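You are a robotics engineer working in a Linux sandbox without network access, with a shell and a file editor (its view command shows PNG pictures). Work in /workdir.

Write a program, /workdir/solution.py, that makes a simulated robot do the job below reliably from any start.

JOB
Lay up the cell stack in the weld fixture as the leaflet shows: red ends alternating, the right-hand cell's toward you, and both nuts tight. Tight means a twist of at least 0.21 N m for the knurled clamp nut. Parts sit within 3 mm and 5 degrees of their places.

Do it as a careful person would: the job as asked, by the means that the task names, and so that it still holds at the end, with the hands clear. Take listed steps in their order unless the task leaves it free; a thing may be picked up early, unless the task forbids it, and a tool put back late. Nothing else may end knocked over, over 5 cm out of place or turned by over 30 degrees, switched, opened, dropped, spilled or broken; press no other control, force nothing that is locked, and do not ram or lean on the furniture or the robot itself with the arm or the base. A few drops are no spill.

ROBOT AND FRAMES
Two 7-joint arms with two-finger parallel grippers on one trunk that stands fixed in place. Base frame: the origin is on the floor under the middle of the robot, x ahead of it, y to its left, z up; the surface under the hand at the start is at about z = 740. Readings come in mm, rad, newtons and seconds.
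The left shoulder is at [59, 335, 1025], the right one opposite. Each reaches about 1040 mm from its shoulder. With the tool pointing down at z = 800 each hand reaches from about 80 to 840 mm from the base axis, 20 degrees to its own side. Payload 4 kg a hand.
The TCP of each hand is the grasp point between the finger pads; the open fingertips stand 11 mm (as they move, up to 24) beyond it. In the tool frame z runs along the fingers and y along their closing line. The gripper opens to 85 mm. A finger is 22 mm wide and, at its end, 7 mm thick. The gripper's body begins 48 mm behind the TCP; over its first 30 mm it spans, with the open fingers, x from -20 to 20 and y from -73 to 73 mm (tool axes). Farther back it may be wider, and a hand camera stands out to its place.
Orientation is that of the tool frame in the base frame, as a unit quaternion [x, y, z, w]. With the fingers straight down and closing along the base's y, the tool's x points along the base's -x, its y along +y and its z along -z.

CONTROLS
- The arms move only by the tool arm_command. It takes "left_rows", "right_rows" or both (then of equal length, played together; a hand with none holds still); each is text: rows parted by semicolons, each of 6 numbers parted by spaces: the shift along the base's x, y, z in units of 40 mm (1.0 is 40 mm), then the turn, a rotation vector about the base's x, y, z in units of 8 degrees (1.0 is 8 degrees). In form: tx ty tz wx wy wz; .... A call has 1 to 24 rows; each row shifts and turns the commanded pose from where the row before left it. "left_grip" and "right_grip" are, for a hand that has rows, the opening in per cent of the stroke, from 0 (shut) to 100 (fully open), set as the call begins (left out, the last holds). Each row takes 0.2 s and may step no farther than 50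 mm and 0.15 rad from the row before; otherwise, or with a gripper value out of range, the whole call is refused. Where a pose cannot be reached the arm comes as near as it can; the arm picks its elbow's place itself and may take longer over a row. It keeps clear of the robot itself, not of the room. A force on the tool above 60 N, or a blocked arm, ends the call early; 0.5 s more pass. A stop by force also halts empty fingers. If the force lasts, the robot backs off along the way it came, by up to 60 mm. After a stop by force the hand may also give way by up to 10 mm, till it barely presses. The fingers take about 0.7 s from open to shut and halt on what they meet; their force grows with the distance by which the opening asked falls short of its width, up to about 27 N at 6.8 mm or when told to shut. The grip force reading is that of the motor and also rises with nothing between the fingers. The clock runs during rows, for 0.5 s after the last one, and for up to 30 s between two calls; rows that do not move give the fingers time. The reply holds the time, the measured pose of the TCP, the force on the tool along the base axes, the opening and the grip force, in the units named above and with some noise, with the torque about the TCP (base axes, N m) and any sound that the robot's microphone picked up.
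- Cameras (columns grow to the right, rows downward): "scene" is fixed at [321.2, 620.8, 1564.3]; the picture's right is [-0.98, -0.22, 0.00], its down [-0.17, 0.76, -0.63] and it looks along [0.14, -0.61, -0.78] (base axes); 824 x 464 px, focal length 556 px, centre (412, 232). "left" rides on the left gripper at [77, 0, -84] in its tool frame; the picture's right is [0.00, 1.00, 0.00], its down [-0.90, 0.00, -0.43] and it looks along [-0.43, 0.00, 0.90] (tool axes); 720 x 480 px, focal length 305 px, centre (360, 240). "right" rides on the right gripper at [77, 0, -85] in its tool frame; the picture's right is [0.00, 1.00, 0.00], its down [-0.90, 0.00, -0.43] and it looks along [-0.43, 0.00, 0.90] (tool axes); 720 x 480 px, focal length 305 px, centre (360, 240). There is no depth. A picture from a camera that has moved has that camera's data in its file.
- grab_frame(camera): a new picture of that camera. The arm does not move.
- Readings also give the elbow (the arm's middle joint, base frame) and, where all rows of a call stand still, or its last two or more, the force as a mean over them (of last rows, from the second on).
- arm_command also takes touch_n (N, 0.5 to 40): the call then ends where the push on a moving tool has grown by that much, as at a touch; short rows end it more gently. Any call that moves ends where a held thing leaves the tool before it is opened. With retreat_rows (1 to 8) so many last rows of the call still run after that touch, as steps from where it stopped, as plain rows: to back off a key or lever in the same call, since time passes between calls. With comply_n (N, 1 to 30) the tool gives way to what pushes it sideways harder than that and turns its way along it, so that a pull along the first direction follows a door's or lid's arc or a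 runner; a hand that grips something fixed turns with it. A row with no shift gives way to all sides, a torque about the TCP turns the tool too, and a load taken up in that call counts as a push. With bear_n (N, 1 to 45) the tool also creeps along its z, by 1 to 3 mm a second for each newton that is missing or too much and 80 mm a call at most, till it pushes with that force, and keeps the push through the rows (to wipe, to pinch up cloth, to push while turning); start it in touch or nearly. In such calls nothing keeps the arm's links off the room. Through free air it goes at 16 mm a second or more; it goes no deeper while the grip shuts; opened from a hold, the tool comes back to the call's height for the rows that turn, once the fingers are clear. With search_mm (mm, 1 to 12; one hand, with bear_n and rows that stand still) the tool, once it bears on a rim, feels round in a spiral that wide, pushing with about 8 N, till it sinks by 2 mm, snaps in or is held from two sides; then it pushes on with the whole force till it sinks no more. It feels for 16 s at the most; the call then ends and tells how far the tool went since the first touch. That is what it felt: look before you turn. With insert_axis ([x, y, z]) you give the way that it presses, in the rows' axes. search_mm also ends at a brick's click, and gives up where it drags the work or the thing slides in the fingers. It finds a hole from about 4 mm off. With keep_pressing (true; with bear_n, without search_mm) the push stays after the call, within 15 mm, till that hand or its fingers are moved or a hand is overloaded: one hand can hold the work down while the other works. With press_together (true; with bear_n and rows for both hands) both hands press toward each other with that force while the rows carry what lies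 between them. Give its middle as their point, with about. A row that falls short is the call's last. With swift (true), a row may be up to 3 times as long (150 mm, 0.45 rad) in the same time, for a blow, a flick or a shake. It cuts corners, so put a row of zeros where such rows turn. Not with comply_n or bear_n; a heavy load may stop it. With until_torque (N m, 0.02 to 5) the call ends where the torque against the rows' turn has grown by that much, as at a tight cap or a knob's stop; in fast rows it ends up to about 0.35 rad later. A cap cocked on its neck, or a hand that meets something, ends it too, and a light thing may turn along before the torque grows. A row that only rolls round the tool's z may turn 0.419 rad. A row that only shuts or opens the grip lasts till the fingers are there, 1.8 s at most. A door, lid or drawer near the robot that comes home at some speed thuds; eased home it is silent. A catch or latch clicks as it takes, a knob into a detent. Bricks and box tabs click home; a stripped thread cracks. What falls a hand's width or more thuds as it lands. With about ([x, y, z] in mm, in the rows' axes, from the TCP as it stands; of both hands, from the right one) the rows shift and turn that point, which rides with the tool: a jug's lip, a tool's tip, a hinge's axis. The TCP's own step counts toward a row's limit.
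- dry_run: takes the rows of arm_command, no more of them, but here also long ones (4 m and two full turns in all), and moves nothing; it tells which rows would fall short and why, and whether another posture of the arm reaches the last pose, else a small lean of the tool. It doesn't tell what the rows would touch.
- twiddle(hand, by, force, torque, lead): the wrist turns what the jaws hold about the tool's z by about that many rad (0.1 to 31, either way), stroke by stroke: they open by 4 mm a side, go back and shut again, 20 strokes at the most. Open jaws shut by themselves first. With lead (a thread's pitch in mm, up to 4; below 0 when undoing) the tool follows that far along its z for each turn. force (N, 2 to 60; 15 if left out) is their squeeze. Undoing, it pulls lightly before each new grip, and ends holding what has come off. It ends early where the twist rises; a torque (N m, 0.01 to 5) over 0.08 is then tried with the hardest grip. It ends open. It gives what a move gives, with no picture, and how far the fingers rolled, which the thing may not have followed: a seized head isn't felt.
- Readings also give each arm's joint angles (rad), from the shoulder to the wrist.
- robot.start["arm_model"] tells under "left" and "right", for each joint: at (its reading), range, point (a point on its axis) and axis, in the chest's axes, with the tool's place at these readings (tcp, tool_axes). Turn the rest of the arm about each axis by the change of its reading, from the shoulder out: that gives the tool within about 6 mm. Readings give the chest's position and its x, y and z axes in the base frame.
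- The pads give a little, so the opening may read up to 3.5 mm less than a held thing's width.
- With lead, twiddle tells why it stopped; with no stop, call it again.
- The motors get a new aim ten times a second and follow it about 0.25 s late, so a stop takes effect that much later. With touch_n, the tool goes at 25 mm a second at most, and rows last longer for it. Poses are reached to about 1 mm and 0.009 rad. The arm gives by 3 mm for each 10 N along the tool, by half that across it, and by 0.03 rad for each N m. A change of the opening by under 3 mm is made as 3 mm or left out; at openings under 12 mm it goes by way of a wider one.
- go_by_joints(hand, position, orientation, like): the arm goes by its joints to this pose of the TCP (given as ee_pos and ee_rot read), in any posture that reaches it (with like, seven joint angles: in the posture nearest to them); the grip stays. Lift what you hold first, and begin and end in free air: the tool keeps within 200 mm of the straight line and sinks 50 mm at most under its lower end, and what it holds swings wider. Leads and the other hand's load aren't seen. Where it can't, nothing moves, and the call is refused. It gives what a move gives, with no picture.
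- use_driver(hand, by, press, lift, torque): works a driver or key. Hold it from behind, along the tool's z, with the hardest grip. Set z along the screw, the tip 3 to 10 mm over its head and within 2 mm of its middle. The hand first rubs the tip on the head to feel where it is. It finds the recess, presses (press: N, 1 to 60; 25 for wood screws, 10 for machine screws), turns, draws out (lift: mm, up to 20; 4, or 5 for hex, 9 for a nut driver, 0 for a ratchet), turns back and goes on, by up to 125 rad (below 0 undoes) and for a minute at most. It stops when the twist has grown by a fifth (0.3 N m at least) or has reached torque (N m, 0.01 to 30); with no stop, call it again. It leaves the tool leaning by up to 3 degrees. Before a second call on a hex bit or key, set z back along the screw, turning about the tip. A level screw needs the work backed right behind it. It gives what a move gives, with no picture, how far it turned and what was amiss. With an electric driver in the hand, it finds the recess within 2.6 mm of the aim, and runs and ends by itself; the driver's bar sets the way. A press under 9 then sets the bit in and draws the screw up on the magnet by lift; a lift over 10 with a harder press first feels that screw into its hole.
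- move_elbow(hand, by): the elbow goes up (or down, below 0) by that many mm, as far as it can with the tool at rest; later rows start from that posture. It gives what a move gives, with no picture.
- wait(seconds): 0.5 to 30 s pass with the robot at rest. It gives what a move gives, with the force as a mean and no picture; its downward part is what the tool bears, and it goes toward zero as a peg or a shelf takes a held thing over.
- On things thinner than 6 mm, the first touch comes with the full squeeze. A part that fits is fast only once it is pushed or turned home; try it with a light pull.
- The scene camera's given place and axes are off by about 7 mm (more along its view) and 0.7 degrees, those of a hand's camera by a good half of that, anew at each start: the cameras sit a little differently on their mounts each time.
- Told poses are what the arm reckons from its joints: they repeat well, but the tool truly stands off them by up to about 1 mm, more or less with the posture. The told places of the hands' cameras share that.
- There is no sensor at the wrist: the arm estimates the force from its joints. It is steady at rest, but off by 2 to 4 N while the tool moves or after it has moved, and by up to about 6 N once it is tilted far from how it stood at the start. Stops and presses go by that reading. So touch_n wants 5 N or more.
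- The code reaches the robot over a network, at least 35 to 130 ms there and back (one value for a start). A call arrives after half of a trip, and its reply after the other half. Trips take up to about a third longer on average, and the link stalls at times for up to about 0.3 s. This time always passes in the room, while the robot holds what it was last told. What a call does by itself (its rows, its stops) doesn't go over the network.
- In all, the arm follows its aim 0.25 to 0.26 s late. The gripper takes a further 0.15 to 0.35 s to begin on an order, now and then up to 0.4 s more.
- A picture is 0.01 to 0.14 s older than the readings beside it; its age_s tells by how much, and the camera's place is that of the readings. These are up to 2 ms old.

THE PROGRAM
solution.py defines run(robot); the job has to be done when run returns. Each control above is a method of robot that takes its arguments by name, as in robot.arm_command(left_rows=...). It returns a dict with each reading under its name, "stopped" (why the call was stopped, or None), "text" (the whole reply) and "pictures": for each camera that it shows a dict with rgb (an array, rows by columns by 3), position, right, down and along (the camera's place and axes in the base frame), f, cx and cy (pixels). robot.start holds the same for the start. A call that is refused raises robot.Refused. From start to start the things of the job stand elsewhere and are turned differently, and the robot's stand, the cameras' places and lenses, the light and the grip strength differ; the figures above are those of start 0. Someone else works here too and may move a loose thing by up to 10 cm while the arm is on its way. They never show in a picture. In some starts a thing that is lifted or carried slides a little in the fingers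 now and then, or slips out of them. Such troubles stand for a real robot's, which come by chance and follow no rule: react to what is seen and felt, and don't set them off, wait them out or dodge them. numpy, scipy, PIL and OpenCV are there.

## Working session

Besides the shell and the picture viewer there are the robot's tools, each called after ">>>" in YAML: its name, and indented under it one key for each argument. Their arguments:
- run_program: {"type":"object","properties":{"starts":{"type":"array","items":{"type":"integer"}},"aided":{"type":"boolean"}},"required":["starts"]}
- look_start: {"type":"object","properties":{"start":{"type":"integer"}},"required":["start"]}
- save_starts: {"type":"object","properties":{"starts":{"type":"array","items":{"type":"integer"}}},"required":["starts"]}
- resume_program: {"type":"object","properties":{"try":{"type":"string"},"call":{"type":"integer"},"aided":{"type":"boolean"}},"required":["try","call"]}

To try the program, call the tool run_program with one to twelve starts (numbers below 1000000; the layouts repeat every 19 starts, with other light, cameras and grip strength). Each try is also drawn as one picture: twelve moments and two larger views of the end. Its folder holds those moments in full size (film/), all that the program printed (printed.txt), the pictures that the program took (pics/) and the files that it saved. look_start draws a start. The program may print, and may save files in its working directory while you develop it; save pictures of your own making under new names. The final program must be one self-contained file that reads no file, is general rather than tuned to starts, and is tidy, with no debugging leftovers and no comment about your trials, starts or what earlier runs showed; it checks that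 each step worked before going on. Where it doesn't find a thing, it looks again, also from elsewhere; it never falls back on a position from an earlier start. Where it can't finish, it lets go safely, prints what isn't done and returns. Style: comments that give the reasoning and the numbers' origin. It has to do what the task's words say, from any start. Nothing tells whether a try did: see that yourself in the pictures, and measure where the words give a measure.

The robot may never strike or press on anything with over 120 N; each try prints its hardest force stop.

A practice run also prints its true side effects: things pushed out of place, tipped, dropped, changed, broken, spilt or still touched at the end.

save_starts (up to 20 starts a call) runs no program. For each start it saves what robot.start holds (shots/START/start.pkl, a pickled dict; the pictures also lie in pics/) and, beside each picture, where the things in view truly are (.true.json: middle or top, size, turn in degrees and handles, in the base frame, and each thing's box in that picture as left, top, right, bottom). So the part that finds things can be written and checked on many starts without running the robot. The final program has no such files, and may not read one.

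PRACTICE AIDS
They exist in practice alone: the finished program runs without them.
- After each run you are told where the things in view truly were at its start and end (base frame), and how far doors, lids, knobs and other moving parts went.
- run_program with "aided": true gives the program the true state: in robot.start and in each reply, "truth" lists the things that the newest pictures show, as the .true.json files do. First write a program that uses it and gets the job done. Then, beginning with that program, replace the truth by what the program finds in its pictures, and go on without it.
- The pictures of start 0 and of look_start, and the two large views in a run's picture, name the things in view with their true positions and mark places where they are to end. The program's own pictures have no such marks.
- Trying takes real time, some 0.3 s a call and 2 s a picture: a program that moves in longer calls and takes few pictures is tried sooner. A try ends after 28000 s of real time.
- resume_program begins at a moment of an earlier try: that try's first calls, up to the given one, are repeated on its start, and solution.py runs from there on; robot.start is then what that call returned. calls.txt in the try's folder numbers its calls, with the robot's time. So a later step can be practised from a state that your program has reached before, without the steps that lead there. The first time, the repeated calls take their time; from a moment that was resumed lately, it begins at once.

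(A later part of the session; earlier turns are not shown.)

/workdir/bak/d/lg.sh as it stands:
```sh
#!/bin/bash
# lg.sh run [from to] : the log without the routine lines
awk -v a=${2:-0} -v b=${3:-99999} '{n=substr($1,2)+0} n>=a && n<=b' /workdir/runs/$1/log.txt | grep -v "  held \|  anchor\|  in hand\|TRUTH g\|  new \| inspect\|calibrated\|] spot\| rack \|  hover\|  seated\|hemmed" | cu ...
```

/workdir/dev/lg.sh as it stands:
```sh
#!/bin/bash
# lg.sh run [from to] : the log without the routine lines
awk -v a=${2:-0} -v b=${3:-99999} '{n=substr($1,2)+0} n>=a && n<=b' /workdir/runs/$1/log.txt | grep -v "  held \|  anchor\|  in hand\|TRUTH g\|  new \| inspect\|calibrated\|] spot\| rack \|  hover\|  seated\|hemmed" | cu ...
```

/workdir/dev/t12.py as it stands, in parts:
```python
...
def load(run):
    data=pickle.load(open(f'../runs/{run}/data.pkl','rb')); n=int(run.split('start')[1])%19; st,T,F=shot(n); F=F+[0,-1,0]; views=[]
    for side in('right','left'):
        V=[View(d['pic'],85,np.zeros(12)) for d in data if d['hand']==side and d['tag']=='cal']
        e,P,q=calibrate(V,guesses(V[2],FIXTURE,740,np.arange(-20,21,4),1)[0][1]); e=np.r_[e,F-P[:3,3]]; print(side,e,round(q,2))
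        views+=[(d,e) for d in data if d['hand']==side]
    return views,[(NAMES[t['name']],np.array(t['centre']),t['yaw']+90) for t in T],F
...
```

>>> save_starts:
  starts: [100,101,102,103,104,105,106,107,108,109,110,111,112,113,114,115,116,117,118,119]

```text
shots/100: start.pkl, pics/000_scene.true.json, pics/000_right.true.json, pics/000_left.true.json
shots/101: start.pkl, pics/000_scene.true.json, pics/000_right.true.json, pics/000_left.true.json
shots/102: start.pkl, pics/000_scene.true.json, pics/000_right.true.json, pics/000_left.true.json
shots/103: start.pkl, pics/000_scene.true.json, pics/000_right.true.json, pics/000_left.true.json
shots/104: start.pkl, pics/000_scene.true.json, pics/000_right.true.json, pics/000_left.true.json
shots/105: start.pkl, pics/000_scene.true.json, pics/000_right.true.json, pics/000_left.true.json
shots/106: start.pkl, pics/000_scene.true.json, pics/000_right.true.json, pics/000_left.true.json
shots/107: start.pkl, pics/000_scene.true.json, pics/000_right.true.json, pics/000_left.true.json
shots/108: start.pkl, pics/000_scene.true.json, pics/000_right.true.json, pics/000_left.true.json
shots/109: start.pkl, pics/000_scene.true.json, pics/000_right.true.json, pics/000_left.true.json
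shots/110: start.pkl, pics/000_scene.true.json, pics/000_right.true.json, pics/000_left.true.json
shots/111: start.pkl, pics/000_scene.true.json, pics/000_right.true.json, pics/000_left.true.json
shots/112: start.pkl, pics/000_scene.true.json, pics/000_right.true.json, pics/000_left.true.json
shots/113: start.pkl, pics/000_scene.true.json, pics/000_right.true.json, pics/000_left.true.json
shots/114: start.pkl, pics/000_scene.true.json, pics/000_right.true.json, pics/000_left.true.json
shots/115: start.pkl, pics/000_scene.true.json, pics/000_right.true.json, pics/000_left.true.json
shots/116: start.pkl, pics/000_scene.true.json, pics/000_right.true.json, pics/000_left.true.json
shots/117: start.pkl, pics/000_scene.true.json, pics/000_right.true.json, pics/000_left.true.json
shots/118: start.pkl, pics/000_scene.true.json, pics/000_right.true.json, pics/000_left.true.json
shots/119: start.pkl, pics/000_scene.true.json, pics/000_right.true.json, pics/000_left.true.json
```

```bash
cd /workdir/dev; python3 - <<'E'
import pickle,glob,numpy as np,re
np.set_printoptions(precision=2,suppress=True,linewidth=220)
for k in range(100,120):
    s=pickle.load(open(f'/workdir/shots/{k}/start.pkl','rb')); print(k,np.array(s['left_joint angles']),np.array(s['right_joint angles']),np.round(s['left_ee_pos']),np.round(s['right_ee_pos']),np.round(s['left_ee_rot'],1) if abs(s['left_ee_rot'][1])<.999 else '')
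E
grep -h "witness off" ../runs/024*/log.txt | wc -l;  W=230 ./lg.sh 024_start18 | grep -v "  fed \|  gripped\|  way\| place side \[ *0 *0 " | head -50
```

```text
100 [ 0.1   0.38 -0.57  1.48  0.21  1.34  2.45] [ 0.51  0.35  1.02  1.47 -0.3   1.48 -2.63] [ 445.  119. 1037.] [ 472. -413. 1079.] 
101 [ 0.08  0.29 -0.49  1.51  0.14  1.38  2.56] [-0.74  0.59 -1.41  1.57  0.58  1.49  2.45] [ 434.  152. 1058.] [ 460. -290. 1045.] 
102 [ 0.13  0.33 -0.53  1.31  0.17  1.54  2.5 ] [-0.51  0.53 -1.2   1.38  0.49  1.55  2.5 ] [ 442.  126. 1104.] [ 485. -246. 1078.] 
103 [ 0.15  0.3  -0.43  1.42  0.12  1.45  2.56] [-0.68  0.33 -1.32  1.58  0.32  1.48  2.49] [ 438.  140. 1082.] [ 401. -225. 1090.] 
104 [-0.23  0.51 -0.83  1.39  0.38  1.41  2.54] [-0.31  0.23 -0.85  1.39  0.17  1.6   2.62] [ 504.  202. 1035.] [ 413. -202. 1137.] 
105 [ 0.01  0.34 -0.65  1.43  0.21  1.44  2.47] [-0.42  0.34 -1.07  1.56  0.29  1.43  2.47] [ 439.  136. 1072.] [ 417. -192. 1071.] 
106 [-0.01  0.23 -0.54  1.38  0.12  1.55  2.63] [-0.09  0.26 -0.68  1.35  0.16  1.58  2.57] [ 425.  176. 1121.] [ 426. -171. 1126.] 
107 [-0.48  0.26 -0.72  1.47  0.17  1.48  2.9 ] [ 0.33  0.4  -0.36  1.33  0.14  1.44  2.46] [ 451.  304. 1094.] [ 452.  -83. 1064.] 
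108 [ 0.35  0.37 -0.32  1.17  0.12  1.62  2.5 ] [-0.59  0.51 -1.23  1.43  0.48  1.52  2.53] [ 451.   89. 1123.] [ 475. -263. 1074.] 
109 [ 0.21  0.38 -0.47  1.36  0.17  1.44  2.46] [-0.29  0.31 -0.92  1.49  0.25  1.46  2.5 ] [ 449.  101. 1068.] [ 423. -181. 1084.] 
110 [-0.45  0.27 -0.71  1.45  0.18  1.48  2.88] [ 0.67  0.28 -0.09  1.45  0.03  1.41  2.38] [ 456.  295. 1095.] [ 374.  -42. 1071.] 
111 [ 0.06  0.16 -0.34  1.42  0.05  1.57  2.74] [ 0.09  0.3  -0.55  1.3   0.16  1.58  2.53] [ 412.  204. 1131.] [ 438. -140. 1121.] 
112 [ 0.41  0.43 -0.34  1.05  0.14  1.68  2.44] [ 2.17 -0.52  1.28  1.57  0.51  1.71  2.29] [ 456.   59. 1135.] [ 384. -255. 1130.] 
113 [-0.45  0.59 -1.2   1.4   0.54  1.52  2.42] [-0.72  0.41 -1.51  1.46  0.41  1.64  2.4 ] [ 494.  226. 1055.] [ 400. -227. 1130.] 
114 [-0.11  0.44 -0.61  1.36  0.25  1.42  2.65] [-0.66  0.57 -1.32  1.53  0.55  1.47  2.47] [ 504.  203. 1053.] [ 470. -274. 1046.] 
115 [ 0.05  0.28 -0.55  1.29  0.15  1.61  2.56] [-0.17  0.27 -0.76  1.39  0.19  1.55  2.56] [ 434.  153. 1133.] [ 425. -177. 1118.] 
116 [ 0.14  0.26 -0.4   1.33  0.1   1.58  2.62] [ 0.72  0.5   1.23  1.45 -0.47  1.52 -2.65] [ 432.  158. 1126.] [ 502. -342. 1062.] 
117 [-0.37  0.38 -1.09  1.55  0.34  1.42  2.4 ] [-0.8   0.38 -1.5   1.55  0.38  1.56  2.44] [ 424.  178. 1062.] [ 393. -238. 1110.] 
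118 [-0.28  0.43 -1.06  1.52  0.37  1.41  2.34] [ 2.16 -0.46  1.35  1.57  0.45  1.67  2.36] [ 432.  157. 1054.] [ 387. -249. 1129.] 
119 [ 0.5   0.43 -0.18  1.01  0.07  1.71  2.48] [ 0.61  0.44  1.17  1.42 -0.41  1.54 -2.6 ] [ 456.   57. 1144.] [ 491. -387. 1081.] 
3
[48 114s] INJECT drop separator 5 10
[50 117s]    !! arm_command None ['heard: thud']
[51 118s] TROUBLE the separator slipped out of the fingers
[60 149s]   sighting separator [533.18 -77.33 740.  ] 0.52 (497.68 -135.80 775.03 | -77.11 -15.21 -40.57) TRUTH (array([-1.26, -2.34,  0.35]), 102, 0.0)
[62 175s] middle separator RESCUE RELAY left cost 7.2 lift side [ -16   -2   40    0 -127  127] w 80 depth 6.3 lean -10 (497.68 -135.80 775.03 | -77.11 -15.21 -40.57) -> (477.51 28.28 953.42 | -41.84 26.89 -172.09)
[70 190s]   TRUTH lifted off [-0.73  1.84  0.79] tilt 102 mine 77.7
[70 190s]   meeting (477.51 28.28 953.42 | -41.84 26.88 -172.09) place side [ 32   0  80   0   0 180] w 3 depth 18.0 lean 0 [478.45   9.57 994.05 -45.76 -15.65  -8.35] [428.42 -36.51 996.15  45.76 -15.65  18.35]
[78 208s]   offered 0.55 (0.50 -1.60 0.96 | -0.25 0.17 0.34) TRUTH (array([ 0.59, -1.37, -1.2 ]), 131, -60.0)
[80 209s]   offered 0.54 (0.65 -1.57 0.16 | -0.11 -0.17 0.50) TRUTH (array([ 0.34, -2.  , -0.75]), 131, -60.0)
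[104 241s]   not allowed right [ 548.37 -326.36  828.65   -0.4    17.83 -179.59] [ 502.69  -32.94  838.3    -0.07   18.   -179.77]
[105 241s]   not allowed right [ 548.03 -361.09  829.32   -1.84   17.51 -180.31] [ 502.69  -32.94  838.3    -0.07   18.   -179.77]
[106 241s]   not allowed right [ 536.51 -326.46  828.78   -0.06  -24.17    0.51] [490.83 -32.99 838.47   0.1  -24.     0.23]
[107 241s]   not allowed right [ 536.16 -361.09  829.39   -1.79  -24.5     0.4 ] [490.83 -32.99 838.47   0.1  -24.     0.23]
[108 241s]   not allowed right [ 550.29 -326.35  828.82   -0.44   23.83 -179.6 ] [ 504.61  -32.93  838.47   -0.1    24.   -179.77]
[109 241s]   not allowed right [ 549.94 -361.09  829.51   -1.79   23.51 -180.41] [ 504.61  -32.93  838.47   -0.1    24.   -179.77]
[110 241s]   not allowed right [ 546.56 -326.38  828.18   -0.35   11.83 -179.57] [ 500.87  -32.94  837.84   -0.05   12.   -179.77]
[111 241s]   not allowed right [ 546.21 -361.11  828.85   -1.87   11.51 -180.21] [ 500.87  -32.94  837.84   -0.05   12.   -179.77]
[112 241s]   not allowed right [ 548.37 -326.36  828.65   -0.4    17.83 -179.59] [492.75 -32.98 838.3    0.07 -18.     0.23]
[113 241s]   not allowed right [ 548.03 -361.09  829.32   -1.84   17.51 -180.31] [492.75 -32.98 838.3    0.07 -18.     0.23]
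[114 241s]   not allowed right [ 538.43 -326.44  828.62   -0.11  -18.17    0.5 ] [492.75 -32.98 838.3    0.07 -18.     0.23]
[115 241s]   not allowed right [ 538.08 -361.09  829.24   -1.84  -18.5     0.29] [492.75 -32.98 838.3    0.07 -18.     0.23]
[116 241s]   not allowed right [ 543.07 -361.17  827.06   -1.9    -0.49   -0.01] [ 497.72  -32.96  836.08   -0.      0.   -179.77]
[117 241s]   not allowed right [ 544.89 -326.4   827.43   -0.31    5.83    0.44] [ 496.24  -32.96  837.1     0.02   -6.   -179.77]
[118 241s]   not allowed right [ 544.55 -361.13  828.09   -1.89    5.51   -0.11] [ 496.24  -32.96  837.1     0.02   -6.   -179.77]
[119 241s]   not allowed right [ 546.56 -326.38  828.18   -0.35   11.83    0.43] [ 494.56  -32.97  837.84    0.05  -12.   -179.77]
[120 241s]   not allowed right [ 554.26 -326.32  828.31   -0.51   35.83 -179.63] [486.86 -33.   837.95   0.15 -36.     0.23]
[121 241s]   not allowed right [ 553.92 -361.11  829.02   -1.64   35.51 -180.62] [486.86 -33.   837.95   0.15 -36.     0.23]
[122 241s]   not allowed right [ 546.21 -361.11  828.85   -1.87   11.51   -0.21] [ 494.56  -32.97  837.84    0.05  -12.   -179.77]
[123 241s]   not allowed right [ 548.37 -326.36  828.65   -0.4    17.83    0.41] [ 492.75  -32.98  838.3     0.07  -18.   -179.77]
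[124 241s]   not allowed right [ 548.03 -361.09  829.32   -1.84   17.51   -0.31] [ 492.75  -32.98  838.3     0.07  -18.   -179.77]
[125 241s]   not allowed right [ 550.29 -326.35  828.82   -0.44   23.83    0.4 ] [ 490.83  -32.99  838.47    0.1   -24.   -179.77]
[126 241s]   not allowed right [ 549.94 -361.09  829.51   -1.79   23.51   -0.41] [ 490.83  -32.99  838.47    0.1   -24.   -179.77]
[127 241s]   not allowed right [ 554.26 -326.32  828.31   -0.51   35.83 -179.63] [ 508.58  -32.91  837.95   -0.15   36.   -179.77]
[157 284s]   not allowed right [ 548.03 -361.09  829.32   -1.84   17.51 -180.31] [ 502.69  -32.94  838.3    -0.07   18.   -179.77]
[158 284s]   not allowed right [ 536.16 -361.09  829.39   -1.79  -24.5     0.4 ] [490.83 -32.99 838.47   0.1  -24.     0.23]
[159 284s]   not allowed right [ 549.94 -361.09  829.51   -1.79   23.51 -180.41] [ 504.61  -32.93  838.47   -0.1    24.   -179.77]
[160 284s]   not allowed right [ 546.21 -361.11  828.85   -1.87   11.51 -180.21] [ 500.87  -32.94  837.84   -0.05   12.   -179.77]
[161 284s]   not allowed right [ 548.03 -361.09  829.32   -1.84   17.51 -180.31] [492.75 -32.98 838.3    0.07 -18.     0.23]
[162 284s]   not allowed right [ 538.08 -361.09  829.24   -1.84  -18.5     0.29] [492.75 -32.98 838.3    0.07 -18.     0.23]
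[163 284s]   not allowed right [ 549.94 -361.09  829.51   -1.79   23.51 -180.41] [490.83 -32.99 838.47   0.1  -24.     0.23]
[164 284s]   not allowed right [ 534.19 -361.09  829.26   -1.73  -30.5     0.5 ] [488.85 -32.99 838.35   0.12 -30.     0.23]
[165 284s]   not allowed right [ 544.55 -361.13  828.09   -1.89    5.51 -180.11] [ 499.2   -32.95  837.1    -0.02    6.   -179.77]
[166 284s]   not allowed right [ 546.21 -361.11  828.85   -1.87   11.51 -180.21] [494.56 -32.97 837.84   0.05 -12.     0.23]
[167 284s]   not allowed right [ 536.16 -361.09  829.39   -1.79  -24.5     0.4 ] [ 504.61  -32.93  838.47   -0.1    24.   -179.77]
[168 284s]   not allowed right [ 539.9  -361.11  828.79   -1.88  -12.5     0.19] [494.56 -32.97 837.84   0.05 -12.     0.23]
[169 284s]   not allowed right [ 543.07 -361.17  827.06   -1.9    -0.49   -0.01] [ 497.72  -32.96  836.08   -0.      0.   -179.77]
[170 284s]   not allowed right [ 544.55 -361.13  828.09   -1.89    5.51   -0.11] [ 496.24  -32.96  837.1     0.02   -6.   -179.77]
[171 284s]   not allowed right [ 553.92 -361.11  829.02   -1.64   35.51 -180.62] [486.86 -33.   837.95   0.15 -36.     0.23]
[172 284s]   not allowed right [ 546.21 -361.11  828.85   -1.87   11.51   -0.21] [ 494.56  -32.97  837.84    0.05  -12.   -179.77]
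[173 284s]   not allowed right [ 548.03 -361.09  829.32   -1.84   17.51   -0.31] [ 492.75  -32.98  838.3     0.07  -18.   -179.77]
```

```bash
cd /workdir/dev; ls; wc -l p*.py
```

```text
base.py
build.py
cv.py
dimfit.py
dims.py
e1.py
e2.py
e3.py
e4.py
e5.py
ed.py
fall.py
lg.sh
lib.py
lint.py
mkresume.py
mont.py
old_p20.txt
p10_core.py
p20_shape.py
p30_kinds.py
p40_view.py
p50_hand.py
p60_bench.py
p65_fallen.py
p70_plan.py
p80_job.py
p90_dbg.py
replay.py
resume_extra.py
t1.py
t10.py
t11.py
t12.py
t13.py
t14.py
t15.py
t2.py
t20.py
t21.py
t22.py
t23.py
t24.py
t25.py
t26.py
t27.py
t28.py
t29.py
t3.py
t30.py
t31.py
t32.py
t33.py
t34.py
t35.py
t36.py
t37.py
t4.py
t40.py
t41.py
t42.py
t43.py
t44.py
t45.py
t46.py
t47.py
t48.py
t49.py
t5.py
t50.py
t51.py
t6.py
t7.py
t8.py
t9.py
tape.py
tp.py
v0.py
v1.py
x_drop.py
    73 p10_core.py
   208 p20_shape.py
   257 p30_kinds.py
   147 p40_view.py
   186 p50_hand.py
   285 p60_bench.py
   141 p65_fallen.py
   434 p70_plan.py
   560 p80_job.py
    83 p90_dbg.py
  2374 total
```

```bash
cd /workdir/dev; cat p10*.py p50*.py
```

```text
import collections
import contextlib
import copy
import functools
import itertools
import math

import cv2
import numpy as np
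from scipy.spatial.transform import Rotation

X, Y, Z = np.eye(3)


# ---------------------------------------------------------------- poses (4 x 4, mm)

def pose(at=(0, 0, 0), yaw=0.0, pitch=0.0, roll=0.0):
    """A pose from a place and angles in degrees about z, then the new y, then the new x."""
    T = np.eye(4)
    T[:3, :3] = Rotation.from_euler('ZYX', [yaw, pitch, roll], degrees=True).as_matrix()
    T[:3, 3] = at
    return T


def nudge(six):
    """A small pose from a shift (mm) and a rotation vector (degrees)."""
    T = np.eye(4)
    T[:3, :3] = cv2.Rodrigues(np.radians(np.array(six[3:6], float)))[0]
    T[:3, 3] = six[:3]
    return T


def inv(T):
    out = np.eye(4)
    out[:3, :3] = T[:3, :3].T
    out[:3, 3] = -T[:3, :3].T @ T[:3, 3]
    return out


def carry(T, points):
    return np.asarray(points, float) @ T[:3, :3].T + T[:3, 3]


def shifted(T, by):
    """The pose moved along the base axes."""
    out = T.copy()
    out[:3, 3] += by
    return out


def turn_of(T):
    """The rotation vector of a pose, in degrees."""
    return Rotation.from_matrix(T[:3, :3]).as_rotvec(degrees=True)


def yaw_of(T):
    return math.degrees(math.atan2(-T[0, 1], T[1, 1]))


def tilt_of(T):
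    return math.degrees(math.acos(np.clip(T[2, 2], -1, 1)))


def wrap(angle, period=360.0):
    return (angle + period / 2) % period - period / 2


def norm(v):
    return float(np.linalg.norm(v))


def unit(v):
    return np.asarray(v, float) / norm(v)


# ---------------------------------------------------------------- the arms

class Trouble(Exception):
    """A step did not work out as it should."""


DOWN = pose(pitch=180)
UPPER_ARM, FOREARM, WRIST = 421.0, 314.0, 309.5     # shoulder, elbow, wrist, TCP (from arm_model)
ARM = UPPER_ARM + FOREARM - 15                      # the elbow is never quite straight
OPEN = 85.0
CLEAR_Z = BENCH_Z + 150     # 20 mm over the studs and the finished stack


def stance(numbers):
    """A tool pose from its place, its lean (a level rotation vector) and its turn, in degrees."""
    return nudge([*numbers[:5], 0]) @ pose(yaw=numbers[5]) @ DOWN


class Hand:
    """One arm. Its aim is kept in the frame of its own camera's pictures, so that what is seen
    can be commanded directly, whatever the told poses are off by."""

    def __init__(self, robot, side):
        self.robot, self.side = robot, side
        self.sign = 1 if side == 'left' else -1
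        self.shoulder = np.array([59, 335 * self.sign, 1025.0])
        # The last joint's range lies nearly all on one side of the start's turn, mirrored.
        self.mid_yaw = 140.0 * self.sign
        self.errors = np.zeros(12)          # see View.correct
        self.told_error = np.zeros(3)
        self.far_x = math.inf               # it crosses the bench no farther out than this
        self.load = self.hold = None        # the thing it holds, and the tool's pose in that thing's frame
        self.held_width = 0.0
        self.note(robot.start)
        self.aim = self.tool

    def note(self, reply):
        self.reply = reply
        self.width = reply[self.side + '_width']
        self.force = np.array(reply[self.side + '_wrist_force'], float)

    @property
    def tool(self):
        """The measured pose of the TCP."""
        T = pose(self.reply[self.side + '_ee_pos'] + self.told_error)
        T[:3, :3] = Rotation.from_quat(self.reply[self.side + '_ee_rot']).as_matrix()
        return T

    def numbers(self, T):
        """The inverse of stance, with the turn counted within the last joint's range."""
        axis = np.cross(-Z, T[:3, 2])
        lean = axis / max(norm(axis), 1e-9) * math.degrees(math.atan2(norm(axis), -T[2, 2]))
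        yaw = yaw_of(nudge([0, 0, 0, *-lean]) @ T)
        return np.array([*T[:3, 3], *lean[:2], self.mid_yaw + wrap(yaw - self.mid_yaw)])

    def slack(self, T, mass=0.0):
        """By how many mm a tool pose is within the arm's length and, with a load of so many kg,
        within its strength: the shoulder stalls at a moment of about 3500 kg mm, toward which the
        arm's own 4.2 kg count at the wrist (three quarters) and at the TCP."""
        tool = T[:3, 3] - self.shoulder
        wrist = tool - WRIST * T[:3, 2]
        moment = 3.13 * norm(wrist[:2]) + (1.04 + mass) * norm(tool[:2])
        return min(ARM - norm(wrist), (3400 - moment) / 4.2)

    def turn_left(self, T):
        """About how many degrees the last joint is from the nearer end of its range, with the
        elbow straight up. Its turn is that of the forearm as seen along the tool."""
        wrist = T[:3, 3] - WRIST * T[:3, 2] - self.shoulder
        way, far = unit(wrist), norm(wrist)
        along = (UPPER_ARM ** 2 - FOREARM ** 2 + far ** 2) / (2 * far)
        elbow = along * way + math.sqrt(max(UPPER_ARM ** 2 - along ** 2, 0)) * unit(Z - way * way[2])
        x, y, _ = (wrist - elbow) @ T[:3, :3]
        return 167.5 - abs(wrap(self.sign * math.degrees(math.atan2(-y, -x)) - 167.5))

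    def in_reach(self, T, about, mass=0.0, most=60):
        """The pose leant about a point, wrist toward the shoulder, till the arm is long enough."""
        axis = unit(np.cross(T[:3, 2], about - self.shoulder))
        for lean in range(most + 1):
            leant = nudge([*about, *axis * lean]) @ shifted(T, -about)
            if self.slack(leant, mass) >= 0:
                break
        return leant

    def aloft(self, T):
        """The pose over T at which the fingers and their load clear all that is on the bench."""
        bulk = solids([(make_gripper(round(self.width)), np.eye(4))] + ([(self.load.kind, inv(self.hold))] if self.load else []))
        for _ in range(3):
            T = shifted(T, max(0, CLEAR_Z - bounds(moved(bulk, T))[0][:, 2].min()) * Z)
            T = self.in_reach(T, T[:3, 3], self.load.kind.mass if self.load else 0)
        return T

    def path(self, goals, pace):
        """Poses, one for each row, from the aim through the goals. A leg starts and ends
        gently; a row is at most pace mm long, and turns by a fifth as many degrees."""
        poses = [self.aim]
        for goal in goals:
            a, b = self.numbers(poses[-1]), self.numbers(goal)
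            length = max(norm(b[:3] - a[:3]), 5 * norm(b[3:] - a[3:])) / pace
            count = math.ceil(length) + (2 if length > 1.3 else 1)
            steps = np.minimum(np.minimum(np.arange(count), np.arange(count)[::-1]) + 1, 2)
            poses += [stance(a + (b - a) * share) for share in np.cumsum(steps) / steps.sum()]
        return poses

    @staticmethod
    def rows(poses):
        return ';'.join(' '.join('%.6f' % n for n in (*(b[:3, 3] - a[:3, 3]) / 40, *turn_of(b @ inv(a)) / 8))
                        for a, b in zip(poses, poses[1:]))

    def command(self, poses, width=None, **options):
        """Plays the poses as rows. Tells whether they ran to their end."""
        if width is not None:
            options[self.side + '_grip'] = float(np.clip(100 * width / OPEN, 0, 100))
        for i in range(0, len(poses) - 1, 24):
            part = poses[i:i + 25]
            self.note(self.robot.arm_command(**{self.side + '_rows': self.rows(part)}, **options))
            self.aim = part[-1]
            if self.reply['stopped']:
                self.aim = self.tool
            if self.load and self.lost_load():
                raise Trouble('the %s slipped out of the fingers' % self.load.kind.name)
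            if self.reply['stopped']:
                return False
        return True

    def lost_load(self):
        return self.width < self.held_width - 2

    def follow(self, poses, width=None):
        """Goes through free air, and checks that it got there."""
        if not self.command(poses, width):
            raise Trouble('the %s arm was stopped: %s' % (self.side, self.reply['stopped']))
        miss = inv(self.aim) @ self.tool
        if norm(miss[:3, 3]) > 8 or norm(turn_of(miss)) > 3:
            self.aim = self.tool
            raise Trouble('the %s arm fell short of its aim' % self.side)

    def move(self, goal, pace=30.0, width=None):
        self.follow(self.path([goal], pace), width)

    def travel(self, goal, width=None):
        """Goes up, across and down to a pose; the fingers change their opening up there."""
        up, over = self.aloft(self.aim), self.aloft(goal)
        if norm(up - self.aim) > 1:
            self.move(up)
        way = [shifted(T, (self.far_x - T[0, 3]) * X) for T in (up, over) if T[0, 3] > self.far_x]
        if norm(over[:2, 3] - up[:2, 3]) < 120:
            way = []
        self.follow([self.aim] + [self.aloft(T) for T in self.path([*way, over], 33.0)[1:]], width)
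        if norm(over - goal) > 1:
            self.move(goal)

    def feel(self, goal, force=7.0, pace=4.0):
        """Goes slowly toward a pose, and tells whether it touched something on the way."""
        return not self.command(self.path([goal], pace), touch_n=force)

    def grip(self, width):
        self.command([self.aim] * 2, width)

    def unwind(self):
        """Rolls the last joint back to the middle of its range, where its turn can't be mistaken."""
        turn = self.sign * math.degrees(self.reply[self.side + '_joint angles'][6])
        self.follow([pose(self.aim[:3, 3], yaw) @ shifted(self.aim, -self.aim[:3, 3])
                     for yaw in np.linspace(0, turn, int(abs(turn) / 7) + 2)])

    def allows(self, goals):
        """Asks the robot whether its joints can follow a way through these poses."""
        poses = self.path(goals, 400.0)
        return 'fall short' not in self.robot.dry_run(**{self.side + '_rows': self.rows(poses[:25])})['text']

    def picture(self):
        view = View(self.robot.grab_frame(camera=self.side)['pictures'][self.side], self.width, self.errors)
        self.told_error = self.told_error + view.tool[:3, 3] - self.tool[:3, 3]
        self.aim = view.tool
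        if self.load:
            self.load.pose = view.tool @ inv(self.hold)
        return view

    def overlooking(self, target, height, yaw, lean=0.0):
        """A pose from which the camera, so many mm above a point, has it in the open part of its
        picture, between the fingers and the near edge."""
        T = pose(yaw=yaw) @ pose(pitch=-lean) @ DOWN
        sight = T[:3, :3] @ MOUNT[:3, :3] @ (0, -0.2, 1)
        T = shifted(T, target + sight * height / sight[2] - T[:3, :3] @ MOUNT[:3, 3])
        return self.aloft(self.in_reach(T, target))
```

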